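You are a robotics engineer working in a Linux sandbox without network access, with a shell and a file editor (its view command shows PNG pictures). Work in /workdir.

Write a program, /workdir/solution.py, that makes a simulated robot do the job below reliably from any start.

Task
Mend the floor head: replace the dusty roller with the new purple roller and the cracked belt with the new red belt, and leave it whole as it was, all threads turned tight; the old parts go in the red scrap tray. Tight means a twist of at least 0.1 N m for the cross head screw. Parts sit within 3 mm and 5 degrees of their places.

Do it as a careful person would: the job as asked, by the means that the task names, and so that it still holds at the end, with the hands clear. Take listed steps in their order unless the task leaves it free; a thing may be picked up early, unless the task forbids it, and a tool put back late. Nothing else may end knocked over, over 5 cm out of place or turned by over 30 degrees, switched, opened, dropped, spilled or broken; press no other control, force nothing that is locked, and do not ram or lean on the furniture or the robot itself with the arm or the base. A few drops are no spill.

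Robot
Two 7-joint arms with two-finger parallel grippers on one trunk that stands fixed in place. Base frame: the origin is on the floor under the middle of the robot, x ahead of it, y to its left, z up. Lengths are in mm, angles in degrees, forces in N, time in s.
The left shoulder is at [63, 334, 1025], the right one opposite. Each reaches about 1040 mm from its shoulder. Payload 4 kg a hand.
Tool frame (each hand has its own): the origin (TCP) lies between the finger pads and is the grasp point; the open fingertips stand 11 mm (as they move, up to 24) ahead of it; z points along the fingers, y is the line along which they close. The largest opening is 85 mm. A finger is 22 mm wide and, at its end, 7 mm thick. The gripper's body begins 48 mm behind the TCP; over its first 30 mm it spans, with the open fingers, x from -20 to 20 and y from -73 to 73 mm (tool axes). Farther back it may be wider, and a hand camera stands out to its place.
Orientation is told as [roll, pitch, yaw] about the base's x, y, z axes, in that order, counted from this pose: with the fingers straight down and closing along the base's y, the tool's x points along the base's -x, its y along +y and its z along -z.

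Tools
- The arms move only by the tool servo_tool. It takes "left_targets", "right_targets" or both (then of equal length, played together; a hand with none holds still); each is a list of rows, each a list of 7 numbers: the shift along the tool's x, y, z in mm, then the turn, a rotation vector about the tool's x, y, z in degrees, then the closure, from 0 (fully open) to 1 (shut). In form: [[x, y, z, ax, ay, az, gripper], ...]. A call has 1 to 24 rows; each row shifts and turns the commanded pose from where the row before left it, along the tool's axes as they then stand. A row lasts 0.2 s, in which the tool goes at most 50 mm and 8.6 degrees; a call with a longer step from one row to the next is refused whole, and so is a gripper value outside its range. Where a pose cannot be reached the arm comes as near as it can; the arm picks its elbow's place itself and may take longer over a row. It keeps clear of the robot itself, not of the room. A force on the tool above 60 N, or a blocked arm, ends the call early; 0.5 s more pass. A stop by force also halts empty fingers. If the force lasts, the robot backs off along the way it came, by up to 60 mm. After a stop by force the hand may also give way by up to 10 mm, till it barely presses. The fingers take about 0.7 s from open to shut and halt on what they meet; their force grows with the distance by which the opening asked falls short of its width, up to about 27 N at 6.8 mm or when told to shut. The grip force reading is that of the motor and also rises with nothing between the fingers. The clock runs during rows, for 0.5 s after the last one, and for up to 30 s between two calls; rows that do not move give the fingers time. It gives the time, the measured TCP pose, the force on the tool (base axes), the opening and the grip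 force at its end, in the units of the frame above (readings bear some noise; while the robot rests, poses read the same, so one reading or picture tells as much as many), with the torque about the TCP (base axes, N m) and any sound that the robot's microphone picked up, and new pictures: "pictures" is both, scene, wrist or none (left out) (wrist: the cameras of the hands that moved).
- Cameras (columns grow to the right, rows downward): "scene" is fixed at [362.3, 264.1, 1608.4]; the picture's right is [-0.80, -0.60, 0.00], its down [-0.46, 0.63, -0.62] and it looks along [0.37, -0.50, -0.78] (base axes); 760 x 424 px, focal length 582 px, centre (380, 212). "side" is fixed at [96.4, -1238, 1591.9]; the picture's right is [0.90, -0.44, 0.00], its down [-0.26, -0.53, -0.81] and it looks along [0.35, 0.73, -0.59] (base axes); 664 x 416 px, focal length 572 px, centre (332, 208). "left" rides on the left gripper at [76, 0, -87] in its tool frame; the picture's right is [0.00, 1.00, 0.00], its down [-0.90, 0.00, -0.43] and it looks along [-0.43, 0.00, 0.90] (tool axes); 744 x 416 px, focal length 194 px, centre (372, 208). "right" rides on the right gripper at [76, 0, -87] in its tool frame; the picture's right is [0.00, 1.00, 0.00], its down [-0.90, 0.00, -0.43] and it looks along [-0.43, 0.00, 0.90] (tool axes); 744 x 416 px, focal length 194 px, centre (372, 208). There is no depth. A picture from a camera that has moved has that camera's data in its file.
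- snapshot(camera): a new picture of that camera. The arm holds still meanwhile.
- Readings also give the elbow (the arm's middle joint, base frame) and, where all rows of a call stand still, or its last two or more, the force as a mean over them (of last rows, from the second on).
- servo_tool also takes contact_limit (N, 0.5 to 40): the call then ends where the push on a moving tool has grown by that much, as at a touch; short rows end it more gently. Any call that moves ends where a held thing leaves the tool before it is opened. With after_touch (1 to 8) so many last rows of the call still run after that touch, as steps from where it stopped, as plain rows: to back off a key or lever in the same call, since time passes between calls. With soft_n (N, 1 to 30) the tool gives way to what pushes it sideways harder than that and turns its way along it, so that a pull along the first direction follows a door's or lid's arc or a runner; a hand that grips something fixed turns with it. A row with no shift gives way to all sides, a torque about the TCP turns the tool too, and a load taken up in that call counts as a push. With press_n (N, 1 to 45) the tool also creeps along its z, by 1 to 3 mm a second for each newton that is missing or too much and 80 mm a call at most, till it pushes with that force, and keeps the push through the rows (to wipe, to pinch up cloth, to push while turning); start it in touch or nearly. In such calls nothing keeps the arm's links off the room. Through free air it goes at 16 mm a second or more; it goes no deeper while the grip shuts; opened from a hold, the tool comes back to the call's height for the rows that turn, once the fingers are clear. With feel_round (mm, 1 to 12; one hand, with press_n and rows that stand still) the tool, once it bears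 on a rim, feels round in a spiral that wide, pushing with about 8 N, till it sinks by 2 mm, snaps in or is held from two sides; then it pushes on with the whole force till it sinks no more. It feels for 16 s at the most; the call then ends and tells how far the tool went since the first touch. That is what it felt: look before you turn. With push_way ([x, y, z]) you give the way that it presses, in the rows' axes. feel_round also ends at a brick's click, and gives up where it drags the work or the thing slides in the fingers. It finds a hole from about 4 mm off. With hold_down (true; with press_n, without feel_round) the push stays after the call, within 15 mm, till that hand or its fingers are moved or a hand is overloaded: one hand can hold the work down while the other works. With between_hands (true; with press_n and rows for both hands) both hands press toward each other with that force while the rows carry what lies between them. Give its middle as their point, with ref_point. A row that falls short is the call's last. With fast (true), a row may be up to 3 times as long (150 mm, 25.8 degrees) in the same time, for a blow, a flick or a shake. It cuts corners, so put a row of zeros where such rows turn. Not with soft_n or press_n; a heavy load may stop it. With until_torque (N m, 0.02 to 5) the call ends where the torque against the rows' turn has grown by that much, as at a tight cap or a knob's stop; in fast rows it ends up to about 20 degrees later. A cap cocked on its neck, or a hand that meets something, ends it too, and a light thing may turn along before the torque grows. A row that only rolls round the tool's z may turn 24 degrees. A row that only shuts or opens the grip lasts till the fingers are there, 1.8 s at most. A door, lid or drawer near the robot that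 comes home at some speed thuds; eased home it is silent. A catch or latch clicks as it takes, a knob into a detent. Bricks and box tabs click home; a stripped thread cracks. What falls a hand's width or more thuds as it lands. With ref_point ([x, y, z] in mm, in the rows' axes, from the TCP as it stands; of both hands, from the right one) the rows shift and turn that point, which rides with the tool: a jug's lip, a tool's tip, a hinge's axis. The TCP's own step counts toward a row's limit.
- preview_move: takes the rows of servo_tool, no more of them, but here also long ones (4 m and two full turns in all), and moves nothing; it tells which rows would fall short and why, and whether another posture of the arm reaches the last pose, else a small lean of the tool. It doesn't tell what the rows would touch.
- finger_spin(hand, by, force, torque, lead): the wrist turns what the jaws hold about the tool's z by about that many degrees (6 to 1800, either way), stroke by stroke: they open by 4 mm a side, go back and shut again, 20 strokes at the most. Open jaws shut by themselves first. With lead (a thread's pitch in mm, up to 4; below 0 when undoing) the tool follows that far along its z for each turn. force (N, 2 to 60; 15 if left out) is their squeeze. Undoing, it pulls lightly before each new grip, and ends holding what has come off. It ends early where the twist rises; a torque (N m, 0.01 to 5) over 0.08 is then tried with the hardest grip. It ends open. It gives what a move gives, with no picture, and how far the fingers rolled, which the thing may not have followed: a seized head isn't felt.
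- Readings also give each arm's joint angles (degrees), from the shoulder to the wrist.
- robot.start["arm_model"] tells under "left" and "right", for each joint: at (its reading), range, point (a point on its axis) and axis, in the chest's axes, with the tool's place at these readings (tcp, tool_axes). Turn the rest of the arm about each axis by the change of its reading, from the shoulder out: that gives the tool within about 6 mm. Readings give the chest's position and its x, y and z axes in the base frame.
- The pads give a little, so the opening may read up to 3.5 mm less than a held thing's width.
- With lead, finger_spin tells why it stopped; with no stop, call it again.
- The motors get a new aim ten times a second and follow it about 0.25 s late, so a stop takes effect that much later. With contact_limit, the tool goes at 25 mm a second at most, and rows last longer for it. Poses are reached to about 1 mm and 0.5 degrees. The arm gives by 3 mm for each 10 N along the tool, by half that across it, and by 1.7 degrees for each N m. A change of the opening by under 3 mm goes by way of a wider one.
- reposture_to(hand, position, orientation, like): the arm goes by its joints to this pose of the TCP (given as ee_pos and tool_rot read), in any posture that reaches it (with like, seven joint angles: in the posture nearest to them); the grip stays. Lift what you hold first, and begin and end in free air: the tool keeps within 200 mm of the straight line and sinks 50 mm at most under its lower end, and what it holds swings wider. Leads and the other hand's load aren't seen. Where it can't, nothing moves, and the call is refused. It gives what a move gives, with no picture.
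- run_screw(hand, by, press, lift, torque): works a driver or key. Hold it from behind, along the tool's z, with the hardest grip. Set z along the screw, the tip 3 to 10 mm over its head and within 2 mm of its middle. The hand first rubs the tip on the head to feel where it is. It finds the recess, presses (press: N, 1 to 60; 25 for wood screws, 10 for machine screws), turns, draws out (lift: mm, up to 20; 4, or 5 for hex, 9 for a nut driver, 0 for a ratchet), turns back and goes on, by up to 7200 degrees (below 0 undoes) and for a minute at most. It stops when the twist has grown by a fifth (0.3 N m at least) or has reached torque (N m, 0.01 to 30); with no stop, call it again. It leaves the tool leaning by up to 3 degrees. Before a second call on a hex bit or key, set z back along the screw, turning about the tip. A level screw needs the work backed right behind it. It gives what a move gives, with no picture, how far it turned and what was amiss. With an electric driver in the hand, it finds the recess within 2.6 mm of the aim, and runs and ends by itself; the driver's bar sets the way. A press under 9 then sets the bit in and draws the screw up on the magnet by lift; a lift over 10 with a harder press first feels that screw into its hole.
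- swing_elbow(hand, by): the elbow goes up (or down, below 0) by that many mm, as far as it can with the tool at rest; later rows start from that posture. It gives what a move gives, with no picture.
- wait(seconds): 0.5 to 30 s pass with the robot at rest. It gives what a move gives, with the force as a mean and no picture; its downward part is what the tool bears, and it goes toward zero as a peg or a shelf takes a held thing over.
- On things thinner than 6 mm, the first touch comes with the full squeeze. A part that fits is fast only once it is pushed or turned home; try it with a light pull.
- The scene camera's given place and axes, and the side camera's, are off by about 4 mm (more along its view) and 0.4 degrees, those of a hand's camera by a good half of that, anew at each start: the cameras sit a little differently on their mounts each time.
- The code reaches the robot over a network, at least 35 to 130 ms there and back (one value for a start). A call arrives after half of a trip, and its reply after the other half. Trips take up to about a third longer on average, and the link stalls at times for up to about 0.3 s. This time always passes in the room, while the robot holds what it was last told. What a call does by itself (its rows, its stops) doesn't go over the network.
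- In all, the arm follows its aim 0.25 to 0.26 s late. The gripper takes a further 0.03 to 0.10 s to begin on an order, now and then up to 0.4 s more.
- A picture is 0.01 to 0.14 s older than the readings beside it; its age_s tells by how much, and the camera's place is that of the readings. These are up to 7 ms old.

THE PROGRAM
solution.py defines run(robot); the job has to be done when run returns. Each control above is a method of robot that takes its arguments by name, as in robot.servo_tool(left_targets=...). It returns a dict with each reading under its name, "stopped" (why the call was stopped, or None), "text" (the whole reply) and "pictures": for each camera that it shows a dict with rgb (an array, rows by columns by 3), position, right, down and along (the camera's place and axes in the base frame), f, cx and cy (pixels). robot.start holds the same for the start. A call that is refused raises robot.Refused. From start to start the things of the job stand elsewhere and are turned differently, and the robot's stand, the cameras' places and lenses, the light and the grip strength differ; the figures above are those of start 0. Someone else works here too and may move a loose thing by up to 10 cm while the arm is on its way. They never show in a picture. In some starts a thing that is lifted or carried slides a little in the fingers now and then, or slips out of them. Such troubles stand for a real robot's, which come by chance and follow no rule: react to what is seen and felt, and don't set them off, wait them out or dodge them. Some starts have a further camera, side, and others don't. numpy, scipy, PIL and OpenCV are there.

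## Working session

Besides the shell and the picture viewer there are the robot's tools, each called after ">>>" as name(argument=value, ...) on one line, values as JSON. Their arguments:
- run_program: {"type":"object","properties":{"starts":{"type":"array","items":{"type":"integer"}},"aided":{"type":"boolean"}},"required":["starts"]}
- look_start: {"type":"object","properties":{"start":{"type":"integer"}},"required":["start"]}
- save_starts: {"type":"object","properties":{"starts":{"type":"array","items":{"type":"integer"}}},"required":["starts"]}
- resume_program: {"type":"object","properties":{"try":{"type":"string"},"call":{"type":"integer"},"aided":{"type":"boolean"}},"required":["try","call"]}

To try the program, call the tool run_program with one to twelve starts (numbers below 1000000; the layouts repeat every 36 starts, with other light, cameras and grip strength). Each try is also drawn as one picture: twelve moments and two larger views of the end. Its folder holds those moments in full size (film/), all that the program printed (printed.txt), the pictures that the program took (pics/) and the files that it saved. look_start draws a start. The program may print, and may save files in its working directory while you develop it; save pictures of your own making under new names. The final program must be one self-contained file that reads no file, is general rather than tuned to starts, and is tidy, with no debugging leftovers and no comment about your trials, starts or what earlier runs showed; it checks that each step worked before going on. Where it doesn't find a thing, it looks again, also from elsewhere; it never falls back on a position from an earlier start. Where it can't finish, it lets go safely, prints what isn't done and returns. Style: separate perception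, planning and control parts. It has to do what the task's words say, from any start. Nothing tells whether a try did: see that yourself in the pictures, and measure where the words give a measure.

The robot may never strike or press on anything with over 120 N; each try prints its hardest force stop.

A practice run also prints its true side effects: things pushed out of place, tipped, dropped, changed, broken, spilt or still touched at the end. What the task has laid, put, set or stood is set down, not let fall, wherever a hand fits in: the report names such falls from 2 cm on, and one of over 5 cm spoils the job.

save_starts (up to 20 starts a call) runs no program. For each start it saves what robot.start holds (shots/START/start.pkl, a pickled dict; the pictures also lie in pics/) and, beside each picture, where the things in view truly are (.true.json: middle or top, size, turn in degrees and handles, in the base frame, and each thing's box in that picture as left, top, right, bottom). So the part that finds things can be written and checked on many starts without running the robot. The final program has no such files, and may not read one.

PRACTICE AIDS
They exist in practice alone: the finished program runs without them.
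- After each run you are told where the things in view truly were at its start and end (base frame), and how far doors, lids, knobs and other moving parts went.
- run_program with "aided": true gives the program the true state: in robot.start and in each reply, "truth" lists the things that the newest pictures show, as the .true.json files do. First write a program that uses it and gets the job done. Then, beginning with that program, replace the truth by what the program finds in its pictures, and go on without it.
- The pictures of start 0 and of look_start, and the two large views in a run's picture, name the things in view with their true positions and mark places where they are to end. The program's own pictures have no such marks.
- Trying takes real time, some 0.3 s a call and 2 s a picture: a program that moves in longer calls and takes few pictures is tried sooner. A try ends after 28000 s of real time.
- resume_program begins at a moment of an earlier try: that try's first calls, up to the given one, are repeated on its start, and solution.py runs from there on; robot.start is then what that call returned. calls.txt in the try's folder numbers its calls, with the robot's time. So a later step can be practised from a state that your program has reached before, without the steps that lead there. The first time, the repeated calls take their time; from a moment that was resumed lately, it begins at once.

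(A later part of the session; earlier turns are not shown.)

```bash
cd /workdir && cat src/f_job* | head -420
```

```text
# ======================================================================================
# Handling: looking, picking up and setting down
# ======================================================================================

REST = {"left": shift(430, 400, 1050) @ turn(z=90) @ DOWN, "right": shift(500, -480, 1050) @ turn(z=20) @ DOWN}
REST_JOINTS = {"left": [8, 12, 4, 92, -1, 76, 87], "right": [10, 25, 45, 80, -18, 82, -125]}
SURVEYS = [[shift(x, y, 1010) @ turn(y=-6) @ turn(z=yaw) @ DOWN for x, y, yaw in stops] for stops in (
    ((640, -500, 5), (640, -280, 10), (620, -70, 20)),
    ((560, -30, 30), (700, -200, 20), (700, -420, 10), (560, -620, 5)))]
# Yaw, lean about x, lean about y and distance of the views that tie each camera to its hand.
CALIBRATION = {
    "right": ((10, 0, 0, 165), (90, 0, -28, 185), (180, -25, 0, 180), (180, 30, 0, 180), (270, 0, 0, 175)),
    "left": ((0, -20, -30, 200), (90, -35, 0, 180), (180, 0, -25, 190), (240, -25, -25, 205))}
MEETING = shift(-90, 110, 110)
STAGES = {"left": shift(-110, 215, 140), "right": shift(0, 136, 140)}
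WAY_TO_TRAY = ((-70, -270), (10, -150), (-80, -50), (10, 60), (-70, 150))
ATTEMPTS = 7
TIGHT = 0.16
SCREW_SEARCH = ((0, 0), (0, 0), (1.3, 0), (-1.3, 0), (0, 1.2), (0, -1.2))
ROLLER_WIGGLES = ((1.0, 0), (1.5, 2), (1.5, -4), (2.0, 4), (2.5, -6), (2.5, 6))


class Handler:
    """The two hands at the bench."""

    def __init__(self, robot):
        self.link = Link(robot)
        self.left, self.right = Hand(self.link, "left"), Hand(self.link, "right")
        self.bench = None
        self.earlier_views = []

    def look(self, hand, at=None):
        """Take a picture with a hand's camera; at is a held thing that is meant to show in it."""
        blockers = []
        for each in (self.left, self.right):
            boxes = hand_boxes(each.width)[:10 if each is hand else None]
            if each.load and each.load.kind is not at:
                boxes += moved(each.load.kind.solids, each.load.grip)
            blockers += [Box(solid.pose, solid.half + 1.5) for solid in moved(boxes, each.pose)]
        return View(self.link.ask("snapshot", camera=hand.side)["pictures"][hand.side], hand, blockers)

    def travel(self, hand, goal):
        gently = {"pace": 25, "swing": 6} if hand.load else {}
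        hand.move(*self.bench.route(hand.side, hand.aim, goal, hand.body()), **gently)

    def withdraw(self, hand):
        self.travel(hand, REST[hand.side])

    def survey(self, stops):
        views = []
        for stop in stops:
            self.right.move(shift(z=max(stop[2, 3] - self.right.aim[2, 3], 0)) @ self.right.aim, stop,
                            opening=None if self.right.load else FULL_OPENING)
            views.append(self.look(self.right))
        return views

    def look_down_on(self, points):
        hand, views = self.right, []
        for point in points:
            self.travel(hand, self.bench.vantage(point, hand.body() + hand_boxes(FULL_OPENING)))
            hand.spread(FULL_OPENING)
            views.append(self.look(hand))
        return views

    def look_at(self, pose, all_round=False):
        """Look at a place from two sides, or from four."""
        asides = [(0, y, 0) for y in sorted((-55, 55), key=lambda y: abs(pose[1, 3] + y - self.right.aim[1, 3]))]
        if all_round:
            asides = [(0, 80, 0), (-80, 0, 0), (0, -80, 0), (110, 0, 0)]
        return self.look_down_on(place(pose) + asides)

    def look_for_changes(self):
        """Take the pictures of the way to the tray once more."""
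        hand, views = self.right, []
        for earlier in self.earlier_views:
            self.travel(hand, earlier.tool)
            hand.spread(FULL_OPENING)
            views.append(self.look(hand))
            views[-1].compare(earlier, self.bench.table + HEAD_HEIGHT / 2)
        return views

    def spot(self, kind, views):
        """Note where the views show a thing; tell whether they do."""
        bench = self.bench
        found = locate(views, kind, bench.table, bench.screens(kind), bench.pose(kind), kind.name in bench.fallen)
        if found is not None:
            self.bench.note(kind, found)
        return found is not None

    def find(self, kind):
        """Look for a thing where it was last seen, then over the whole bench, then from elsewhere."""
        def look_closely():
            return self.spot(kind, self.look_at(self.bench.pose(kind), kind.name in self.bench.fallen))

        last = self.bench.pose(kind)
        if kind.colour == "changed":
            seen = self.spot(kind, self.look_for_changes())
        else:
            seen = last is not None and look_closely() or any(self.spot(kind, self.survey(stops)) for stops in SURVEYS)
            if seen and (last is None or apart(last, self.bench.pose(kind))[0] > 80):
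                look_closely()
        if not seen:
            raise Setback(f"the {kind.name} is not to be seen")
        return self.bench.pose(kind)

    def take(self, kind, grasps):
        """Shut the right hand on a thing that was just found."""
        hand, pose = self.right, self.bench.pose(kind)
        for grasp in self.bench.ranked(kind, pose, grasps(pose))[:60]:
            target = pose @ grasp.tool
            start, *way_in = (eased("right", target @ shift(z=-back)) for back in (75, 45, 28, 0))
            if hand.reaches(start, target):
                break
        else:
            raise Setback(f"the {kind.name} is out of reach")
        hand.spread(grasp.opening)
        self.travel(hand, start)
        if not (kind.name in self.bench.fallen
                or still_there(self.look(hand), kind, pose, self.bench.table, self.bench.solids(kind))):
            raise Setback(f"the {kind.name} is no longer where it was")
        if hand.home_in(*way_in, pace=5, touch=3):
            short = apart(hand.pose, target)[0]
            hand.move(hand.aim @ shift(z=-1), settle=0)
            if short > (12 if kind is PLATE else 9):
                self.bench.failed_grasps.append(target)
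                raise Setback(f"something is in the way of the {kind.name}")
        self.bench.failed_grasps.append(target)
        hand.grip(kind, pose, grasp.width)
        self.bench.failed_grasps.pop()
        x, _, z = place(inv(target) @ hand.pose)
        hand.load_pose = hand.pose @ inv(grasp.tool @ canted(-grasp.cant) @ shift(x, 0, z))
        self.bench.forget(kind)

    def lift(self, hand, height):
        start = hand.aim
        if hand.shove(z=height, pace=4, touch=12):
            name = hand.load.kind.name
            hand.move(start, pace=3, touch=15)
            self.let_go(hand)
            raise Stuck(f"the {name} is stuck")

    def gauge(self, holder, watcher=None):
        """Measure how a hand's load sits in its fingers."""
        kind = holder.load.kind
        found = in_fingers(self.look(watcher or holder, kind), holder)
        if found.share < 0.35:
            raise Setback(f"the {kind.name} does not sit right in the fingers")
        holder.load_pose = found.pose

    def let_go(self, hand, gap=14, back=45):
        """Open the fingers and draw them back from their load."""
        self.bench.note(hand.load.kind, hand.load_pose)
        hand.release(hand.width + gap)
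        hand.move(eased(hand.side, hand.aim @ shift(z=-back)), pace=12)

    def set_down_here(self, hand):
        hand.shove(z=self.bench.table - hand.pose[2, 3], pace=2.5, touch=2)
        self.let_go(hand)

    def set_down(self, pose, gap=14):
        """Lower the right hand's load till it stands on what is under it, and let go."""
        hand, target = self.right, self.right.holding_at(pose)
        self.travel(hand, shift(z=40) @ target)
        touched = hand.move(shift(z=-10) @ target, pace=3, touch=2)
        if not touched or hand.pose[2, 3] > target[2, 3] + 15:
            hand.shove(z=30)
            raise Setback(f"there is no clear place under the {hand.load.kind.name}")
        self.let_go(hand, gap)

    def set_down_at_one_of(self, poses, gap=14):
        hand = self.right
        for pose in itertools.islice(poses, 40):
            if hand.reaches(shift(z=80) @ hand.holding_at(pose), hand.holding_at(pose)):
                self.set_down(pose, gap)
                return
        raise Setback(f"there is no room for the {hand.load.kind.name}")

    def park(self):
        """Leave the right hand's load on the table; the sole plate stays on the head."""
        kind, grip, _ = self.right.load
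        if kind is PLATE:
            self.set_down_here(self.right)
        else:
            self.set_down_at_one_of(self.bench.parking(kind, grip))

    def pick_up(self, kind, grasps, height):
        """Find a thing and lift it with the right hand, unless that holds it already."""
        if not self.right.load:
            self.find(kind)
            self.take(kind, grasps)
            self.lift(self.right, height)

    def recover(self):
        """After a setback: note what was lost and free empty hands."""
        self.link.act("wait", seconds=1)
        for hand in (self.left, self.right):
            if hand.lost_load:
                self.bench.note_fall(hand.load.kind, hand.load_pose)
                hand.load = None
            if not hand.load and apart(hand.aim, REST[hand.side])[0] > 20:
                hand.release(hand.width + 8)
                with suppress(Setback):
                    hand.move(eased(hand.side, hand.aim @ shift(z=-50)), pace=5, touch=15)
        if not self.left.load and self.bench:
            self.withdraw(self.left)


# ======================================================================================
# The job
# ======================================================================================

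class Job(Handler):
    """The steps of the repair. Each one can be begun anew after a setback."""

    def __init__(self, robot):
        super().__init__(robot)
        self.driver_home = None
        self.driving_in = False
        self.tight = [True] * len(SCREW_HEADS)

    def calibrate(self, hand, head, views=()):
        """Look at the head from several sides and fit it together with the camera's mount."""
        views, focus = list(views), apply(head, (-5, 68, 4))
        for yaw, lean_x, lean_y, reach in CALIBRATION[hand.side]:
            tool = (shift(*focus) @ turn(lean_x, lean_y) @ turn(z=yaw) @ DOWN
                    @ shift(*-CAMERA_ON_HAND) @ shift(z=-reach))
            if not overreach(hand.side, tool):
                self.travel(hand, tool)
                views.append(self.look(hand))
        found = fit(views, HEAD, head, (20, 20, 20, 0, 0, 5), calibrate=True)
        if found.share < 0.6:
            raise Setback("the pictures of the floor head do not agree")
        return found.pose

    def size_up(self):
        """Find the head and the things about it, and tie both cameras to it."""
        for hand in (self.left, self.right):
            hand.reposture(REST[hand.side], REST_JOINTS[hand.side])
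        views = []
        for stops in SURVEYS:
            views += self.survey(stops)
            found = search(views, HEAD, range(610, 860, 25))
            if convincing(found):
                break
        else:
            raise Setback("the floor head is not to be seen")
        self.bench = Bench(found.pose)
        self.spot(DRIVER, views)
        self.bench = Bench(self.calibrate(self.right, found.pose, views))
        self.bench.map_table(views)
        self.bench.note(PLATE, self.bench.head @ PLATE_SEAT)
        self.bench.note(COVER, self.bench.head @ COVER_SEAT)
        for kind in (DRIVER, TRAY, ROLLER, BELT):
            self.spot(kind, views)
        self.withdraw(self.right)
        fix = shift(*(place(self.bench.head) - place(self.calibrate(self.left, self.bench.head))))
        self.left.base_fix, self.left.aim = fix @ self.left.base_fix, fix @ self.left.aim
        self.withdraw(self.left)

    # ---- screws

    def take_driver(self):
        if not self.right.load:
            self.find(DRIVER)
            self.take(DRIVER, driver_grasps)
            if self.driver_home is None:
                self.driver_home = self.right.load_pose
                self.bench.fixtures += moved([DRIVER_STAND], self.driver_home)
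            self.lift(self.right, 90)

    def driver_at(self, point):
        """The tool pose that holds the driver upright with its tip at a point of the head's frame."""
        return self.right.holding_at(self.bench.head @ shift(*(point - DRIVER_TIP)))

    def gauge_driver(self):
        """Measure how the driver sits in the fingers; its bit shows best over the yellow cover."""
        self.travel(self.right, self.driver_at(apply(COVER_SEAT, (-62, -2.5, 22))))
        pose = driver_in_fingers(self.look(self.right, DRIVER), self.right.load_pose)
        if pose is None:
            raise Setback("the screwdriver's bit is not to be seen")
        self.right.load_pose = pose

    def push_way_bar(self):
        """The left fingertips push the bar's green end in while the right hand holds the driver out to them."""
        self.gauge_driver()
        driver = self.bench.head @ shift(-65, 118, 216) @ turn(z=80)
        self.travel(self.right, self.right.holding_at(driver))
        bar = shift(*apply(self.right.load_pose, DRIVER_BAR)) @ attitude(driver)
        far, near, home = (bar @ shift(x=gap) @ turn(y=75) @ DOWN @ shift(z=-FINGERTIP) for gap in (130, 40, 5))
        self.left.move(far, near, opening=0)
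        self.left.move(home, pace=2, touch=4, settle=0)
        self.driving_in = "click" in self.link.reply["text"]
        self.left.move(far, REST["left"])
        if not self.driving_in:
            raise Setback("the driver's way bar did not click over")

    def set_bit(self, point):
        """Lower the bit onto a screw's head."""
        self.gauge_driver()
        above, *way_down = (self.driver_at(point + (0, 0, height)) for height in (14, 8, 3, -9))
        self.travel(self.right, above)
        self.right.home_in(*way_down, point=apply(self.right.load.grip, DRIVER_TIP), pace=2, touch=2)

    def bit_height(self):
        """The height of the bit's tip over the top of a tight screw."""
        return apply(inv(self.bench.head) @ self.right.load_pose, DRIVER_TIP)[2] - SCREW_HEADS[0, 2]

    def undo_screw(self, point, again):
        """Pressing runs the driver; a screw that comes out raises the bit. Tell whether the screw is loose."""
        self.set_bit(point)
        heights = []
        while len(heights) < 3 or heights[-1] - heights[-2] > 0.4:
            self.right.press(10, 7)
            heights.append(self.bit_height())
        note("heights", np.array(heights))
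        return heights[-1] - min(heights) > 2 or again and heights[-1] > 0.6

    def tighten_screw(self, point):
        """Run the screw in till the twist rises, which a slow turn of the hand watches for. Tell whether it did."""
        self.set_bit(point + (0, 0, 5))
        heights = [self.bit_height()]
        for rows in (8, 8, 24, 12):
            twisted = self.right.press(10, rows, swivel=-0.2, until_torque=TIGHT)
            heights.append(self.bit_height())
            note("heights", np.array(heights), twisted)
            if twisted and heights[-1] < 0.5:
                return True
            if len(heights) > 2 and heights[-2] - heights[-1] < 0.5 and not twisted:
                break
        return False

    def turn_screws(self, inward):
        self.take_driver()
        if inward and not self.driving_in:
            self.push_way_bar()
        for number, point in enumerate(SCREW_HEADS):
            for attempt, offset in enumerate(SCREW_SEARCH):
                if self.tight[number] != inward:
                    aim = point + (*offset, 0)
                    self.tight[number] = self.tighten_screw(aim) if inward else not self.undo_screw(aim, attempt > 0)
                    self.right.shove(z=24, pace=6)
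            if self.tight[number] != inward:
                raise Setback("a screw does not turn")

    def return_driver(self):
        hand = self.right
        if not hand.holds(DRIVER):
            return
        for x, y in ((0, 0), (2, 0), (-2, 0), (0, 2), (0, -2), (4, 0), (-4, 0)):
            self.gauge_driver()
            target = hand.holding_at(self.driver_home @ shift(x, y))
            self.travel(hand, shift(z=85) @ target)
            hand.home_in(*(shift(z=height) @ target for height in (76, 68, -2)),
                         point=apply(hand.load.grip, DRIVER_TIP), pace=4, touch=5)
            if 3 < hand.pose[2, 3] - target[2, 3] < 45:
                hand.press(4, 16, soft_n=1)
            if hand.pose[2, 3] < target[2, 3] + 8:
                self.let_go(hand, gap=30, back=70)
                return
            hand.move(shift(z=85) @ target, pace=8)
        raise Setback("the screwdriver does not go into its stand")

    # ---- taking apart

    def carry_plate(self, goal):
        """Bring the plate over a place. Its screws ride loose in it, so it is kept level and just clear of the head."""
        hand, head = self.right, self.bench.head
        if not hand.load:
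            self.find(PLATE)
            self.take(PLATE, plate_grasps)
            hand.load_pose = shift(z=hand.pose[2, 3] - PLATE_HOLD - hand.load_pose[2, 3]) @ hand.load_pose
        self.lift(hand, head[2, 3] + PLATE_LIFT - hand.load_pose[2, 3])
        way = (head @ shift(z=PLATE_LIFT - stop[2, 3]) @ stop for stop in (shift(10, -18) @ PLATE_SEAT, goal))
        if hand.move(*map(hand.holding_at, way), pace=5, touch=4):
            self.park()
            raise Setback("the sole plate caught on something")

    def make_room(self):
        """Lay the new belt aside if it lies where the sole plate is to rest."""
        if not self.right.load:
            self.find(BELT)
            if self.bench.plate_would_bar_belt():
                self.take(BELT, belt_grasps)
                self.lift(self.right, 45)
        if self.right.holds(BELT):
            self.park()

    def take_off_plate(self):
        """Rest the plate on the back of the head. If it does not come away, the screws are undone once more."""
        if any(self.tight):
            self.turn_screws(inward=False)
        self.return_driver()
        self.make_room()
        try:
            self.carry_plate(PLATE_REST)
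        except Stuck:
            self.tight = [True] * len(SCREW_HEADS)
            raise
        self.park()

    def take_off_cover(self):
        self.pick_up(COVER, cover_grasps, 55)
        self.park()

    def eye_way_to_tray(self):
        """See where the tray is, and keep the pictures: an old part that falls on the way will show against them."""
        self.earlier_views = self.look_down_on(apply(self.bench.head, [(x, y, 0) for x, y in WAY_TO_TRAY]))
        if not self.spot(TRAY, self.earlier_views[:2]):
            self.find(TRAY)

    def scrap(self, y):
        """Lay the right hand's load lengthwise in the tray, some way aside from its middle."""
        tray, (kind, grip, _) = self.bench.pose(TRAY), self.right.load
        spot, rest = tray @ turn(z=0 if tray[0, 0] > 0 else 180) @ shift(0, y, 4), rest_for(kind, grip)
        rest = shift(x=-(rest @ kind.solids[0].pose)[0, 3]) @ rest
        self.set_down_at_one_of(sorted((spot @ turn(z=yaw) @ rest for yaw in (0, 180)),
                                       key=lambda pose: apart(pose, self.right.load_pose)[1]), gap=7)

    def pull_off_belt(self):
        """Hook a fingertip into the narrow gap behind the old belt, pinch the belt and pull it off its pulleys."""
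```

```bash
cd /workdir && cat src/f_job* | sed -n 420,800p
```

```text
        """Hook a fingertip into the narrow gap behind the old belt, pinch the belt and pull it off its pulleys."""
        hand, head = self.right, self.bench.head

        def fingertip_at(y, z, lean=0):
            return head @ shift(1, y, z) @ turn(x=-lean) @ shift(0, 8, FINGERTIP) @ turn(z=180) @ DOWN

        hand.spread(16)
        self.travel(hand, fingertip_at(112, 35, 25))
        hand.home_in(fingertip_at(112, 12, 25))
        hand.move(fingertip_at(112, -12, 25), pace=3, touch=4)
        hand.move(fingertip_at(116, -12, 25), fingertip_at(116, -12), pace=2, swing=3, touch=15)
        hand.move(fingertip_at(116, -33), pace=3, touch=15)
        hand.move(fingertip_at(114, -33), opening=0)
        hand.grip(OLD_BELT, head @ shift(y=3) @ BELT_SEAT, BELT_WIDTH)
        hand.move(fingertip_at(128, -33), pace=2, touch=15)

    def scrap_belt(self):
        hand = self.right
        if not hand.load:
            if OLD_BELT.name in self.bench.fallen:
                self.find(OLD_BELT)
                if self.bench.in_tray(OLD_BELT):
                    return
                self.take(OLD_BELT, belt_grasps)
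            else:
                self.eye_way_to_tray()
                self.pull_off_belt()
            self.lift(hand, 50)
        self.scrap(26)

    def take_roller(self, kind):
        """No fingers fit beside a roller in the head: the left hand raises it by its pulley and the right takes over."""
        left, right, head, pose = self.left, self.right, self.bench.head, self.bench.pose(kind)
        if not self.bench.in_channel(pose):
            self.take(kind, roller_grasps)
            return
        end = max(apply(inv(head) @ pose, ROLLER_MIDDLE + [(0, -105, 0), (0, 105, 0)]), key=lambda point: point[1])
        pulley, raised = (head @ shift(*point) @ turn(x=-35) @ turn(z=90) @ DOWN @ shift(z=-16)
                          for point in (end, (-38, end[1] - 4, 34)))
        middle = head @ shift(-38.5, 13, 7) @ turn(x=14)
        hold = middle @ turn(z=90) @ DOWN @ shift(z=-18)
        right.spread(45)
        self.travel(right, shift(y=-40) @ hold @ shift(z=-80))
        left.spread(42)
        self.travel(left, pulley @ shift(z=-60))
        left.home_in(pulley @ shift(z=-30), pulley, pace=4, touch=5)
        left.grip(kind, pose, 31)
        try:
            if left.move(shift(z=12) @ left.aim, raised, pace=3, touch=25):
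                raise Setback(f"the {kind.name} is jammed")
            right.move(hold @ shift(z=-60))
            right.home_in(hold @ shift(z=-30), hold, pace=4, touch=5)
            right.grip(kind, middle @ shift(y=end[1] - 131), ROLLER_WIDTH)
            self.bench.forget(kind)
        except Setback:
            right.move(hold @ shift(z=-60), opening=45)
            left.move(pulley, pace=3, touch=10)
            raise
        finally:
            left.release(45)
        left.move(left.aim @ shift(z=-70), pace=15)
        self.withdraw(left)

    def scrap_roller(self):
        if not self.right.load:
            if OLD_ROLLER.name not in self.bench.fallen:
                self.eye_way_to_tray()
            if not (OLD_ROLLER.name in self.bench.fallen and self.spot(OLD_ROLLER, self.look_for_changes())):
                self.bench.note(OLD_ROLLER, self.bench.head @ ROLLER_SEAT)
            if self.bench.in_tray(OLD_ROLLER):
                return
            self.take_roller(OLD_ROLLER)
            self.lift(self.right, 50)
        self.scrap(-18)

    # ---- putting together

    def off_seat(self, kind, seat):
        """How a part is seen to sit, as its pose in the frame of its place."""
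        target = self.bench.head @ seat
        others = [solid for other, pose in self.bench.things.values() if other.name not in (kind.name, ROLLER.name, BELT.name)
                  for solid in moved(other.solids, pose)]
        found = fit(self.look_at(target), kind, target, (5, 5, 0, 0, 0, 3), others)
        note("seated", kind.name, place(inv(target) @ found.pose), rotvec(inv(target) @ found.pose), found[1:], _tru(kind))
        if not convincing(found):
            raise Setback(f"the {kind.name} is not to be seen in its place")
        return inv(target) @ found.pose

    def press_home(self, kind, seat, spots):
        """Press on spots of a part with shut fingers and check that they lie as low as they should."""
        hand, target = self.right, self.bench.head @ seat
        hand.spread(0)
        for force in (5, 15):
            heights = []
            for spot in spots:
                top = target @ shift(*spot) @ turn(z=90) @ DOWN @ shift(z=-FINGERTIP)
                hand.move(shift(z=40) @ top)
                hand.move(shift(z=-8) @ top, pace=4, touch=force)
                heights.append(hand.pose[2, 3] - top[2, 3])
                hand.move(shift(z=40) @ top, settle=0)
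            note("press heights", kind.name, np.array(heights))
            if max(np.abs(heights)) < 2.5:
                return
        raise Setback(f"the {kind.name} is not down in its place")

    def fetch_roller(self):
        """Get the new roller into the right hand with its square ends level; each new grip takes out some of its roll."""
        hand = self.right
        for _ in range(4):
            if not hand.load:
                self.find(ROLLER)
                self.take_roller(ROLLER)
                self.lift(hand, 45)
            self.gauge(hand)
            level, roll = unrolled(DOWN @ hand.load.grip)
            hand.load_pose = hand.pose @ DOWN @ level @ turn(y=np.clip(roll, -20, 20))
            if abs(roll) < 10:
                return
            self.park()
        raise Setback("the new roller does not sit right in the fingers")

    def fit_roller(self):
        """Wiggle the roller's ends into their slots till the fingers meet the housing; it slides down from there."""
        hand, seat = self.right, self.bench.head @ ROLLER_SEAT

        def sunk():
            return hand.load_pose[2, 3] < seat[2, 3] + 24.5

        self.fetch_roller()
        self.travel(hand, hand.holding_at(shift(z=60) @ seat))
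        self.fetch_roller()
        hand.move(hand.holding_at(shift(z=50) @ seat), pace=8, swing=3)
        hand.home_in(*(hand.holding_at(seat @ shift(0, 0.3, height)) for height in (42, 34, 16)), pace=2, touch=1.5)
        for radius, roll in ROLLER_WIGGLES:
            if not sunk():
                height = hand.load_pose[2, 3] - seat[2, 3]
                ring = [seat @ shift(radius * np.cos(angle), radius * np.sin(angle), height) @ turn(y=roll)
                        for angle in np.radians(range(0, 400, 40))]
                hand.push((0, 0, -1), 2.5, hand.path(tuple(map(hand.holding_at, ring)), 5, 5), soft_n=3)
                note("roller wiggle", place(inv(seat) @ hand.load_pose))
        hand.press(4, 8, soft_n=1)
        note("roller", place(inv(seat) @ hand.load_pose))
        if not sunk():
            hand.shove(z=25, pace=5)
            raise Setback("the new roller's ends missed their slots")
        self.let_go(hand, gap=3.3)
        self.bench.fallen.add(ROLLER.name)
        self.press_home(ROLLER, ROLLER_SEAT, [(0, y, ROLLER_WIDTH / 2) for y in (-62, 62)])
        self.bench.note(ROLLER, seat)

    def gauge_belt(self, holder):
        """A pinched belt shows its loop to its own hand's camera, one held by its faces only to the other hand's."""
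        watcher, side = (self.left, 1) if holder is self.right else (self.right, -1)
        self.withdraw(watcher)
        self.travel(holder, self.bench.head @ STAGES[holder.side] @ turn(z=180) @ DOWN)
        if holder.pinching:
            self.gauge(holder)
            return
        watcher.spread(40)
        self.travel(watcher, shift(*place(holder.load_pose)) @ attitude(self.bench.head) @ shift(50, 83 * side, -25)
                    @ turn(x=-55 * side) @ DOWN)
        self.gauge(holder, watcher)
        self.withdraw(watcher)

    def pass_belt(self, giver, taker, tools):
        """The taker shuts on the belt's faces in one of some tool poses, told in the belt's frame."""
        belt = giver.load_pose
        for tool in self.bench.meetings([belt @ tool for tool in tools], moved(hand_boxes(giver.width + 12), giver.pose)):
            if taker.reaches(tool @ shift(z=-90), tool):
                break
        else:
            raise Setback("the hands cannot meet to pass the new belt")
        taker.spread(28)
        self.travel(taker, tool @ shift(z=-90))
        taker.move(tool @ shift(z=-45))
        if taker.home_in(tool, pace=5, touch=3):
            raise Setback("the fingers ran into the new belt")
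        taker.grip(BELT, belt, BELT_WIDTH)
        giver.release(giver.width + 12)
        giver.move(giver.aim @ shift(z=-30), giver.aim @ shift(z=-130), pace=20)

    def hand_belt_over(self):
        """The left hand takes the belt by the end that sticks out of the right hand."""
        grip = self.right.load.grip
        end = 1 if apply(inv(grip), (0, 0, 20))[0] < -5 else -1
        yaw = 270 if end * grip[0, 0] > 0 else 90
        self.travel(self.right, self.bench.head @ MEETING @ turn(x=45) @ turn(z=yaw) @ DOWN)
        self.pass_belt(self.right, self.left, belt_end_holds(end))

    def take_belt_back(self):
        """The right hand takes the belt by its middle, as it must to push it onto the pulleys."""
        left = self.left
        self.gauge_belt(left)
        if left.load.grip[2, 2] < 0:
            left.load_pose = left.load_pose @ turn(x=180)
        yaw = 90 if left.load.grip[2, 0] < 0 else -90
        self.travel(left, left.holding_at(self.bench.head @ MEETING @ shift(y=30) @ turn(x=55) @ turn(z=yaw)))
        self.pass_belt(left, self.right, [shift(8, 0, -9.5) @ turn(z=180) @ DOWN @ shift(z=-FINGERTIP)])

    def fetch_belt(self, above):
        """Get the new belt into the right hand in a measured grip that suits the pulleys."""
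        hand = self.right
        if not self.left.load:
            self.pick_up(BELT, belt_grasps, 45)
        for _ in range(3):
            if self.left.load:
                self.take_belt_back()
            self.gauge_belt(hand)
            if hand.load.grip[2, 2] > 0:
                hand.load_pose = hand.load_pose @ turn(x=180)
            if fit_for_pulleys(hand.load.grip) and hand.reaches(hand.holding_at(above)):
                return
            self.hand_belt_over()
        raise Setback("the new belt does not sit right in the fingers")

    def nudge_belt_home(self):
        """Push on both ends of the belt with shut fingertips."""
        hand, seat = self.right, self.bench.head @ BELT_SEAT
        hand.spread(0)
        for x in (-51, 51):
            home = seat @ shift(x, BELT_WIDTH / 2) @ turn(x=-35) @ turn(z=180) @ DOWN @ shift(0, -7, -FINGERTIP)
            beside = shift(*seat[:3, 1] * 14) @ home
            self.travel(hand, shift(z=45) @ beside)
            hand.home_in(beside, home, pace=3, touch=3)
            hand.move(beside, shift(z=45) @ beside, pace=8)

    def fit_belt(self):
        """Lower the belt beside its pulleys and push it sideways onto them."""
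        hand, seat = self.right, self.bench.head @ BELT_SEAT
        above, outward = seat @ shift(0, 17, 45), seat[:3, 1]
        self.fetch_belt(above)
        self.travel(hand, hand.holding_at(above))
        hand.move(hand.holding_at(seat @ shift(y=17)), pace=4, touch=4)
        hand.home_in(*(hand.holding_at(seat @ shift(0, y, 1)) for y in (15, 12.5, 5)), pace=1.5, touch=2)
        hand.push(-outward, 4, [hand.aim] * 4, feel_round=4)
        note("belt", place(inv(seat) @ hand.load_pose), rotvec(inv(seat) @ hand.load_pose))
        out = (inv(seat) @ hand.load_pose)[1, 3]
        if out > 2.5:
            hand.shove(*outward * (17 - out), pace=3)
            hand.shove(z=45, pace=5)
            raise Setback("the new belt does not go onto its pulleys")
        self.bench.note(BELT, hand.load_pose)
        hand.release(13.5)
        hand.shove(*outward * 2)
        hand.shove(z=50, pace=4)
        sits = self.off_seat(BELT, BELT_SEAT)
        if not in_place(sits):
            self.nudge_belt_home()
            sits = self.off_seat(BELT, BELT_SEAT)
        if not in_place(sits):
            raise Setback("the new belt is not in its place")

    def settle(self, seat, way_down, spots):
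        """Let the held part find its place under a light, yielding push, and check that it has."""
        hand, target, kind = self.right, self.bench.head @ seat, self.right.load.kind
        self.gauge(hand)
        tools = [hand.holding_at(target @ shift(0, y, z)) for y, z in way_down]
        hand.move(tools[0], swing=3)
        hand.home_in(*tools[1:], pace=3, touch=3)
        hand.press(8, 10, soft_n=1)
        note("put", place(inv(target) @ hand.load_pose))
        if hand.load_pose[2, 3] > target[2, 3] + 6:
            hand.shove(z=tools[0][2, 3] - hand.pose[2, 3], pace=4)
            raise Setback(f"the {kind.name} did not go down into its place")
        self.let_go(hand)
        self.press_home(kind, seat, spots)
        if not in_place(self.off_seat(kind, seat)):
            raise Setback(f"the {kind.name} is not in its place")
        self.bench.note(kind, target)

    def put_on_cover(self):
        """A cover that has fallen on its side is first stood up."""
        self.pick_up(COVER, cover_grasps, 30)
        if self.right.load.grip[2, 2] > -0.8:
            self.park()
            self.pick_up(COVER, cover_grasps, 30)
        self.travel(self.right, self.right.holding_at(self.bench.head @ COVER_SEAT @ shift(0, 3.5, 60)))
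        self.settle(COVER_SEAT, ((3.5, 55), (3.5, 48), (3.5, 18), (0, 15), (0, 12), (0, -2)), ((-50, 0, 2.5), (50, 0, 2.5)))

    def put_on_plate(self):
        self.carry_plate(PLATE_SEAT)
        self.settle(PLATE_SEAT, ((0, PLATE_LIFT), (0, 9), (0, 7), (0, -2)), ((0, -50, 5), (0, 50, 5)))

    def steps(self):
        return [
            ("find the floor head", self.size_up),
            ("undo the screws", lambda: self.turn_screws(inward=False)),
            ("put the screwdriver aside", self.return_driver),
            ("take off the sole plate", self.take_off_plate),
            ("take off the belt cover", self.take_off_cover),
            ("scrap the cracked belt", self.scrap_belt),
            ("scrap the dusty roller", self.scrap_roller),
            ("fit the new roller", self.fit_roller),
            ("fit the new belt", self.fit_belt),
            ("put the belt cover back", self.put_on_cover),
            ("put the sole plate back", self.put_on_plate),
            ("tighten the screws", lambda: self.turn_screws(inward=True)),
            ("put the screwdriver back", self.return_driver),
            ("take the hands clear", lambda: self.withdraw(self.right))]

    # ---- setbacks

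    def lay_aside(self):
        """Put down what the right hand holds, so that it can be gripped afresh."""
        self.return_driver()
        if self.right.holds(PLATE, COVER, ROLLER, BELT):
            self.park()

    def attempt(self, step, attempts=ATTEMPTS):
        """Try a step till it works; if it never does, return the last setback."""
        trouble = None
        for count in range(attempts):
            try:
                if count:
                    self.recover()
                if count % 3 == 2:
                    self.lay_aside()
                step()
                return None
            except Setback as setback:
                trouble = setback
        return trouble

    def leave_off(self):
        """Empty both hands and take them clear."""
        if self.left.holds(BELT) and not self.right.load:
            self.take_belt_back()
        self.return_driver()
        if self.right.load:
            self.park()
        for hand in (self.left, self.right):
            if hand.load:
                self.set_down_here(hand)
            self.withdraw(hand)


def run(robot):
    job = Job(robot)
    steps_left = job.steps()
    while steps_left:
        trouble = job.attempt(steps_left[0][1])
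        if trouble:
            if job.bench:
                job.attempt(job.leave_off, attempts=2)
            print(f"Stopped because {trouble}. Not done: {'; '.join(name for name, _ in steps_left)}.")
            return
        steps_left.pop(0)
    print("The floor head is mended.")
```

```bash
cd /workdir && cat src/e_control* src/b_shapes* src/x_dev.py mk.py
```

```text
# ======================================================================================
# Control
# ======================================================================================

# grip is the held thing's pose in the tool frame.
Load = namedtuple("Load", "kind grip width")


class Setback(Exception):
    """A step did not work; it may be tried again."""


class Stuck(Setback):
    """A gripped thing does not come away."""


class Link:
    """The robot with its newest readings."""

    def __init__(self, robot):
        self.robot = robot
        self.reply = robot.start

    def ask(self, control, **arguments):
        try:
            return getattr(self.robot, control)(**arguments)
        except self.robot.Refused as refusal:
            raise Setback(f"the robot refused a call ({refusal})") from None

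    def act(self, control, **arguments):
        self.reply = self.ask(control, **arguments)
        return self.reply


class Hand:
    """One arm. Its rows are relative to the commanded pose, so that pose is tracked as the aim."""

    def __init__(self, link, side):
        self.link, self.side = link, side
        self.mount_fix, self.base_fix = np.eye(4), np.eye(4)
        self.aim = self.pose
        self.closure = 1 - min(self.width, FULL_OPENING) / FULL_OPENING
        self.load = None
        self.strained = False

    def reading(self, name):
        return np.array(self.link.reply[f"{self.side}_{name}"], float)

    @property
    def pose(self):
        roll, pitch, yaw = self.reading("tool_rot")
        return self.base_fix @ shift(*self.reading("ee_pos")) @ turn(z=yaw) @ turn(y=pitch) @ turn(x=roll) @ DOWN

    @property
    def width(self):
        return max(float(self.reading("gripper_width")), 0.0)

    @property
    def load_pose(self):
        return self.pose @ self.load.grip

    @load_pose.setter
    def load_pose(self, pose):
        self.load = self.load._replace(grip=inv(self.pose) @ pose)

    @property
    def lost_load(self):
        return self.load is not None and self.width < 0.5 * self.load.width

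    @property
    def pinching(self):
        """Whether the fingers hold a belt by the edge, with its loop facing the hand."""
        return self.holds(BELT) and abs(self.load.grip[2, 1]) > 0.7

    def holds(self, *kinds):
        return self.load is not None and any(self.load.kind is kind for kind in kinds)

    def body(self):
        """The hand and its load as boxes in the tool frame."""
        return hand_boxes(self.width) + (moved(self.load.kind.solids, self.load.grip) if self.load else [])

    def holding_at(self, pose):
        """The tool pose that brings the load to a pose."""
        return pose @ inv(self.load.grip)

    def rows(self, poses):
        moves = [inv(a) @ b for a, b in zip([self.aim] + poses, poses)]
        return {f"{self.side}_targets": [[*map(float, place(move)), *map(float, rotvec(move)), float(self.closure)]
                                         for move in moves]}

    def path(self, targets, pace, swing):
        legs = [steps(a, b, pace, swing) for a, b in zip((self.aim,) + targets, targets) if max(apart(a, b)) > 0.01]
        return list(itertools.chain(*legs)) or [targets[-1]]

    def reaches(self, *targets):
        return "every row is in reach" in self.link.ask("preview_move", **self.rows(self.path(targets, 150, 40)))["text"]

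    def play(self, poses, **options):
        """Run up to 24 rows; tell whether they were ended early."""
        start = self.aim
        reply = self.link.act("servo_tool", **self.rows(poses), **options)
        stopped, text = bool(reply["stopped"]), reply["text"]
        if "on the row's line" in text:
            line = [pose for a, b in zip([start] + poses, poses) for pose in [a] + steps(a, b, 0.2, 0.2)]
            self.aim = min(line, key=lambda pose: np.hypot(*apart(pose, self.pose)))
        elif stopped or "out of reach" in text or "press_n" in options:
            self.aim, self.strained = self.pose, "press_n" in options
        elif self.strained:
            self.aim, self.strained = self.pose, False
        else:
            self.aim = poses[-1]
        if self.load and ("left the tool" in text or self.lost_load):
            raise Setback(f"the {self.load.kind.name} slipped out of the fingers")
        if "out of reach" in text:
            raise Setback(f"the {self.side} arm fell short of a pose")
        if stopped and not options:
            raise Setback(f"the {self.side} arm was stopped ({reply['stopped']})")
        return stopped

    def move(self, *targets, pace=40.0, swing=8.0, touch=None, opening=None, settle=2):
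        """Go through poses at a pace in mm a row; with touch (N), stop at a contact and tell whether there was one."""
        if opening is not None:
            self.closure = 1 - opening / FULL_OPENING
        poses = self.path(targets, pace, swing)
        poses += [poses[-1]] * settle
        options = {"contact_limit": touch} if touch else {}
        return any(self.play(poses[i:i + 24], **options) for i in range(0, len(poses), 24))

    def shove(self, x=0.0, y=0.0, z=0.0, **options):
        """Move along the base's axes."""
        return self.move(shift(x, y, z) @ self.aim, **options)

    def home_in(self, *targets, point=(0.0, 0.0, FINGERTIP), **options):
        """Go through poses one by one, each time taking out what a point of the tool has missed its place by."""
        for target in targets:
            self.aim = shift(*(apply(self.pose, point) - apply(self.aim, point))) @ self.aim
            if self.move(target, settle=1, **options):
                return True
        return False

    def push(self, way, force, poses, **options):
        """Keep up a push in a direction while going through poses."""
        return self.play(poses, press_n=force, push_way=[*map(float, self.aim[:3, :3].T @ way)], **options)

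    def press(self, force, rows, swivel=0.0, **options):
        """Push down for some rows, each of which may turn the tool about the vertical."""
        poses = [shift(*place(self.aim)) @ turn(z=swivel * (row + 1)) @ attitude(self.aim) for row in range(rows)]
        return self.push((0, 0, -1), force, poses, **options)

    def reposture(self, pose, joints):
        """Go by the joints to an upright pose, in the posture nearest to some joint angles."""
        self.link.act("reposture_to", hand=self.side, position=[*map(float, place(pose))],
                      orientation=[0.0, 0.0, float(heading(pose @ DOWN))], like=joints)
        self.aim = self.pose

    def grip(self, kind, pose, width):
        """Shut the fingers on a thing of a known width."""
        self.move(self.aim, opening=0, settle=1)
        if not -min(3.5, width / 2) < self.width - width < 3.5:
            raise Setback(f"the fingers missed the {kind.name}")
        self.load = Load(kind, inv(self.pose) @ pose, self.width)

    def spread(self, opening):
        """Set the opening of empty fingers."""
        if not self.load and abs(self.width - min(opening, FULL_OPENING)) > 1:
            self.move(self.aim, opening=min(opening, FULL_OPENING), settle=0)

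    def release(self, opening):
        self.load = None
        self.spread(opening)


# ======================================================================================
# Shapes of the things, each in its own frame
# ======================================================================================

Box = namedtuple("Box", "pose half")
Patch = namedtuple("Patch", "colour parts")
# colour gives a thing away, shape is its coloured patches, screens are its parts that may hide them,
# solids stand for it in clearance checks and rests are the poses in which it can lie on a level.
Kind = namedtuple("Kind", "name colour shape screens solids rests")


def box(x, y, z, frame=np.eye(4)):
    low, high = np.sort([x, y, z]).T
    return Box(frame @ shift(*(low + high) / 2), (high - low) / 2)


def moved(boxes, pose):
    return [Box(pose @ solid.pose, solid.half) for solid in boxes]


def corners(solid):
    return apply(solid.pose, np.array(list(itertools.product((-1, 1), repeat=3))) * solid.half)


def rounded(half_x, half_y, radius, z):
    """The corners of an upright prism with rounded edges."""
    angles = np.radians(np.arange(7.5, 360, 15))
    ring = np.c_[np.cos(angles), np.sin(angles)]
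    ring = np.sign(ring) * [half_x - radius, half_y - radius] + radius * ring
    return np.array([[*point, height] for height in z for point in ring])


FULL_OPENING = 85.0
FINGERTIP = 24.0
CAMERA_ON_HAND = np.array([76.0, 0.0, -87.0])


def hand_boxes(opening):
    """The hand in its tool frame; the fingers come first."""
    half, back = opening / 2, 13 * (opening / FULL_OPENING) ** 3
    knuckle = np.array([half + 20, -16 - back])
    link = np.array([62, -65]) - knuckle
    boxes = []
    for side in (turn(), turn(z=180)):
        boxes += [box((-11, 11), (half, half + 7), (18 - back, FINGERTIP - back), side),
                  box((-11, 11), (half, half + 13), (-12 - back, 18 - back), side),
                  box((-19, 19), (half, half + 23), (-50, -12 - back), side),
                  box((-15, 15), (0, norm(link)), (-22, 4),
                      side @ shift(0, *knuckle) @ turn(x=np.degrees(np.arctan2(link[1], link[0]))))]
    return boxes + [box((-18, 18), (-45, 45), (-90, -54)), box((-37, 37), (-45, 45), (-90, -65)),
                    box((-45, 45), (-45, 45), (-330, -90)),
                    box((-62, -40), (-18, 18), (-120, -85)), box((45, 100), (-25, 25), (-125, -85)),
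                    box((35, 80), (-45, 45), (-175, -125))]


def belt_segments():
    """The belt round its two pulleys: the small one is at +x, and y runs along their axes."""
    sections = []
    for middle, radius, angles in ((-28.3, 15.7, np.linspace(84, 276, 9)), (35.3, 9.0, np.linspace(-84, 84, 6))):
        sections += [[[middle + r * np.cos(angle), y, r * np.sin(angle)]
                      for r in (radius - BELT_THICKNESS, radius) for y in (-BELT_WIDTH / 2, BELT_WIDTH / 2)]
                     for angle in np.radians(angles)]
    return [np.array(a + b) for a, b in zip(sections, sections[1:] + sections[:1])]


def bristle_tufts(row):
    """The tufts of one of the roller's three V-shaped rows: white, yellow, green."""
    along = np.arange(-78.0, 79, 6)
    angles = np.radians(58.5 + 120 * row - 1.5 * np.abs(along))
    return np.c_[15.5 * np.sin(angles), along, 15.5 * np.cos(angles)]


# The head's frame lies in the middle of the housing's top; its y points to the belt, its x to the wheels.
HEAD_HEIGHT = 60.0
PLATE_SEAT = shift(30.5, -3, 0)
PLATE_REST = shift(66, -18, 6) @ PLATE_SEAT @ turn(y=-1)
COVER_SEAT = shift(0, 124.6, 0)
ROLLER_SEAT = shift(-38, 2.2, -20)
BELT_SEAT = shift(-9.5, 119, -20)
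SCREW_HEADS = np.array([[8.0, -86, 8], [56, -72, 8], [56, 63, 8], [8, 80, 8]])
DRIVER_TIP = np.array([0.0, 0.0, -136.0])
BIT_POINT = 1.4
DRIVER_BAR = np.array([0.0, 0.0, -34.0])
ROLLER_MIDDLE = np.array([0.0, 13.0, 0.0])
ROLLER_WIDTH = 37.0
BELT_WIDTH = 9.0
BELT_THICKNESS = 3.1
COVER_HANDLE = box((-19, 19), (-4.5, 6.5), (0, 13.8))
OPEN_HEAD_WALLS = [box((-14, 68), (-100, 101), (-60, -1)), box((-68, -62), (-100, 101), (-60, -1))]

PLATE = Kind(
    "sole plate", "red",
    [Patch("red", [corners(box((-42.4, -39.5), (-78.4, 90.6), (5.1, 7)))])],
    [box((-8.5, 8.5), (-23.5, 23.5), (0, 17.5))],
    [box((-99, 38), (-97, 113), (-6, 9)), box((-8, 8), (-23, 23), (0, 17))],
    [shift(z=HEAD_HEIGHT)])
COVER = Kind(
    "belt cover", "yellow",
    [Patch("yellowish", [corners(solid) for solid in (
        COVER_HANDLE, box((-67.7, 67.7), (-20.3, 18.1), (0, 2.5)), box((-67.7, 67.7), (15.6, 18.1), (-40, 2.5)),
        box((-67.7, -65.2), (-21.3, 18.1), (-40, 2.5)), box((65.2, 67.7), (-21.3, 18.1), (-40, 2.5)))])],
    [],
    [box((-68, 68), (-23, 18), (-40, 3)), COVER_HANDLE],
    [shift(z=40), shift(z=HEAD_HEIGHT)])
HEAD = Kind(
    "floor head", "yellow",
    [Patch("yellowish", [apply(COVER_SEAT, corners(solid))
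                         for solid in (box((-67.7, 67.7), (-20.3, 18.1), (-42.4, 2.5)), COVER_HANDLE)]),
     Patch("red", [apply(PLATE_SEAT, part) for part in PLATE.shape[0].parts])],
    [box((-69, 69), (-101, 104), (-50, 1)), box((-9, 9), (90, 113), (0, 8)), box((-69, 69), (95, 104), (0, 5)),
     *moved(PLATE.screens, PLATE_SEAT)],
    [box((-68, 68), (-100, 101), (-60, 0)), box((-56, 50), (101, 126), (-60, -6)),
     box((68, 113), (-68, -52), (-40, 6)), box((68, 113), (52, 68), (-40, 6)), box((68, 100), (-68, 68), (-40, -5)),
     box((68, 140), (-20, 20), (-45, -5))],
    [shift(z=HEAD_HEIGHT)])
ROLLER = Kind(
    "new roller", "purple",
    [Patch("purple", [apply(turn(x=90), rounded(12, 12, 12, (-84.6, 84.6)))])],
    [],
    [box((-17, 17), (-97, 123), (-17, 17))],
    [shift(z=20) @ turn(z=90)])
BELT = Kind(
    "new belt", "red",
    [Patch("red", belt_segments())],
    [],
    [box((-44, 44), (-4.5, 4.5), (-14, 14))],
    [shift(z=4.5) @ turn(x=90), shift(z=12.4) @ turn(y=6.3), shift(z=21)])
DRIVER = Kind(
    "screwdriver", "red",
    [Patch("red", [np.vstack([rounded(20, 20.3, 5.4, (-20, 81)), rounded(17, 17.3, 2, (-23, 84))])])],
    [],
    [box((-21, 21), (-21, 21), (-48, 84)), box((-3, 3), (-3, 3), (-136, -48))],
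    [shift(z=142)])
DRIVER_STAND = box((-35, 35), (-50, 50), (-142, -72))
# The old parts have no telling colour; they show as what has changed since an earlier picture.
OLD_ROLLER = ROLLER._replace(name="dusty roller", colour="changed",
                             shape=[Patch("changed", [apply(turn(x=90), rounded(14, 14, 14, (-123, 97)))])])
OLD_BELT = BELT._replace(name="cracked belt", colour="changed", shape=[Patch("changed", belt_segments())])
TRAY = Kind(
    "scrap tray", "red",
    [Patch("red", [np.vstack([rounded(127.5, 55, 8, (24,)), rounded(124.5, 52, 8, (0,))])])],
    [],
    [box((-128, 128), (-55, 55), (0, 24))],
    [shift()])



# ---------------- dev only
import pickle as _pk, time as _tm, traceback as _tb, base64 as _b64, zlib as _zl
np.set_printoptions(precision=1, suppress=True, linewidth=200)
_D=dict(n=0,views=[],truth=None,job=None)
def note(*a):
    with open('log.txt','a') as f: print(*a,file=f)
_ask=Link.ask
def _ask2(self,control,**k):
    try: r=_ask(self,control,**k)
    except Setback as e: note('REFUSED',control,e); raise
    _D['n']+=1
    if control=='snapshot':
        _D['truth']=r.get('truth'); _D['pic']=r['pictures'][k['camera']]
    elif control=='preview_move':
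        if 'every row is in reach' not in r['text']: note(_D['n'],'preview',r['text'][:160].replace('\n',' '))
    else:
        s='left' if 'left_targets' in k else 'right'
        ex=[l for l in r['text'].split('\n') if not l.startswith(('left_','right_','chest','t:','right joints allow','stops so','left joints allow'))]
        ex=' / '.join(ex).replace('stopped in row','row').replace(' (right hand)','').replace("the force on the tool changed by as much as was asked; the commanded pose now lies on the row's line, as far along as the tool got",'touch')[:200]
        f=lambda v:','.join('%g'%x for x in v)
        note(_D['n'],s[0],len(k.get(s+'_targets',[])),''.join(o[0] for o in k if 'targets' not in o),f(r[s+'_ee_pos']),' ',f(r[s+'_tool_rot']),'F',f(r[s+'_contact_force']),'M',f(r[s+'_moment']),'w',r[s+'_gripper_width'],ex)
    return r
Link.ask=_ask2
_look=Handler.look
def _look2(self,hand,at=None):
    v=_look(self,hand,at); p=dict(_D['pic']); i=len(_D['views']); _D['views'].append(0)
    cv2.imwrite('v%03d.png'%i,p.pop('rgb')[...,::-1])
    with open('views.pkl','ab') as f: _pk.dump(dict(pic=p,side=hand.side,mount=hand.mount_fix,base=hand.base_fix,blockers=[tuple(b) for b in v.blockers],truth=_D['truth'],right=self.right.pose,left=self.left.pose,grip=self.right.load.grip if self.right.load else None,head=self.bench.head if self.bench else None),f)
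    note(_D['n'],'VIEW',i,hand.side); return v
Handler.look=_look2
_NAMES={'sole plate':'grey sole plate','belt cover':'yellow belt cover','new roller':'purple roller','new belt':'red belt','screwdriver':'electric cross screwdriver','scrap tray':'scrap','dusty roller':'dusty roller','cracked belt':'cracked'}
def _tru(kind):
    return ' ; '.join(' '.join(str(t[k]).replace('.0,',',').replace('.0]',']') for k in ('centre','yaw','tilt','pivot','axis') if t.get(k) is not None) for t in _D['truth'] or [] if t['name'].startswith(_NAMES[kind.name]))
_REF={'sole plate':(-30.5,8,6),'belt cover':(0,-2.5,-13),'new roller':(0,13,0),'dusty roller':(0,13,0),'screwdriver':(0,0,-136)}
def _ps(kind,P): return '%s %s'%(apply(P,_REF.get(kind.name,(0,0,0))),rotvec(P))
_spot=Handler.spot
def _spot2(self,kind,views):
    r=_spot(self,kind,views); note('SPOT',kind.name,_ps(kind,self.bench.pose(kind)) if r else None,'| T',_tru(kind)); return r
Handler.spot=_spot2
_fit=in_fingers
def in_fingers(*a,**k):
    r=_fit(*a,**k); _D['fit']=r; return r
_gauge=Handler.gauge
def _gauge2(self,h,*a):
    g=h.load.grip; K=h.load.kind
    try: return _gauge(self,h,*a)
    finally:
        d=inv(g)@h.load.grip; note('GAUGE',K.name,_ps(K,h.load_pose),'d',place(d),rotvec(d),'%.2f %d'%_D['fit'][1:],'| T',_tru(K))
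Handler.gauge=_gauge2
_gd=Job.gauge_driver
def _gd2(self):
    _gd(self); P=self.right.load_pose; note('TIP',apply(inv(self.bench.head)@P,DRIVER_TIP)+[685,-268,780],rotvec(P),'| T',_tru(DRIVER).split(';')[-1])
Job.gauge_driver=_gd2
_KINDS={k.name:k for k in list(globals().values()) if isinstance(k,Kind)}
def _state(job):
    S={k:v for k,v in vars(job).items() if k not in('link','left','right','bench','earlier_views')}
    H={h.side:dict(vars(h),link=None,load=h.load and (h.load.kind.name,*h.load[1:])) for h in (job.left,job.right)}
    B=job.bench and dict(vars(job.bench),things={n:p for n,(k,p) in job.bench.things.items()},fixtures=[tuple(b) for b in job.bench.fixtures])
    return dict(S=S,H=H,B=B,n=_D['n'])
def _restore(job,st):
    vars(job).update(st['S']); _D['n']=st['n']
    for h in (job.left,job.right):
        d=st['H'][h.side]; vars(h).update(d,link=job.link,load=d['load'] and Load(_KINDS[d['load'][0]],*d['load'][1:]))
    B=st['B']; job.bench=Bench(B['head']); vars(job.bench).update(B,things={n:(_KINDS[n],p) for n,p in B['things'].items()},fixtures=[Box(*b) for b in B['fixtures']])
_D['out']=[]
def _sb(self,m): Exception.__init__(self,m); note('SETBACK',m); _D['out'].append('%d:%s'%(_D.get('step',-1),m[4:34]))
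Setback.__init__=_sb
def run(robot):
    job=Job(robot); t0=_tm.time(); out=_D['out']
    _FIRST,_LAST,hook=0,_END,_HOOK
    if robot.start['t']>0:
        _,_FIRST,_LAST,hook,st=min(_STATES,key=lambda s:abs(s[0]-robot.start['t'])); _restore(job,_pk.loads(_zl.decompress(_b64.b64decode(st))))
    S=job.steps()
    if hook: S=globals()[hook](job,S) or []
    i=_FIRST
    for i,(name,step) in list(enumerate(S))[_FIRST:_LAST]:
        _pk.dump(_state(job),open('state%d.pkl'%i,'wb')); note('STEP',i,name,'call',_D['n'],'t',job.link.reply['t'],'real %.0f'%(_tm.time()-t0))
        _D['step']=i
        try: bad=job.attempt(step,_TRIES)
        except Exception: note('CRASH',_tb.format_exc()); print(out,_tb.format_exc()[-100:]); return
        if bad: print('FAILED',out[-2:]); return
    _pk.dump(_state(job),open('state%d.pkl'%(i+1),'wb')); note('END real %.0f'%(_tm.time()-t0)); print('ok',len(out))
import sys,base64,pickle,glob,re,zlib,os
from dv import src
# mk.py last[:hook] tries [run:first:last[:hook]]...
a=(sys.argv[1]+':').split(':'); tries=int(sys.argv[2]); S=[]
for x in sys.argv[3:]:
    r,first,last,hook=(x+':').split(':')[:4]; d=glob.glob(f'runs/{r}')[0] if glob.glob(f'runs/{r}') else glob.glob(f'runs/{r}*')[0]; b=open(f'{d}/state{first}.pkl','rb').read(); n=pickle.loads(b)['n']
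    t=float([l for l in open(d+'/calls.txt') if l.split()[0]==str(n)][0].split()[1])
    S.append((t,int(first),int(last),hook,base64.b64encode(zlib.compress(b)).decode())); print('resume',d[5:],'call',n,'t',t)
open('solution.py','w').write(src(*'abcdefx')+(open('h.py').read() if os.path.exists('h.py') else '')+f'\n_STATES={S!r}\n_END={a[0]};_HOOK={a[1]!r};_TRIES={tries}\n')
compile(open('solution.py').read(),'s','exec')
```

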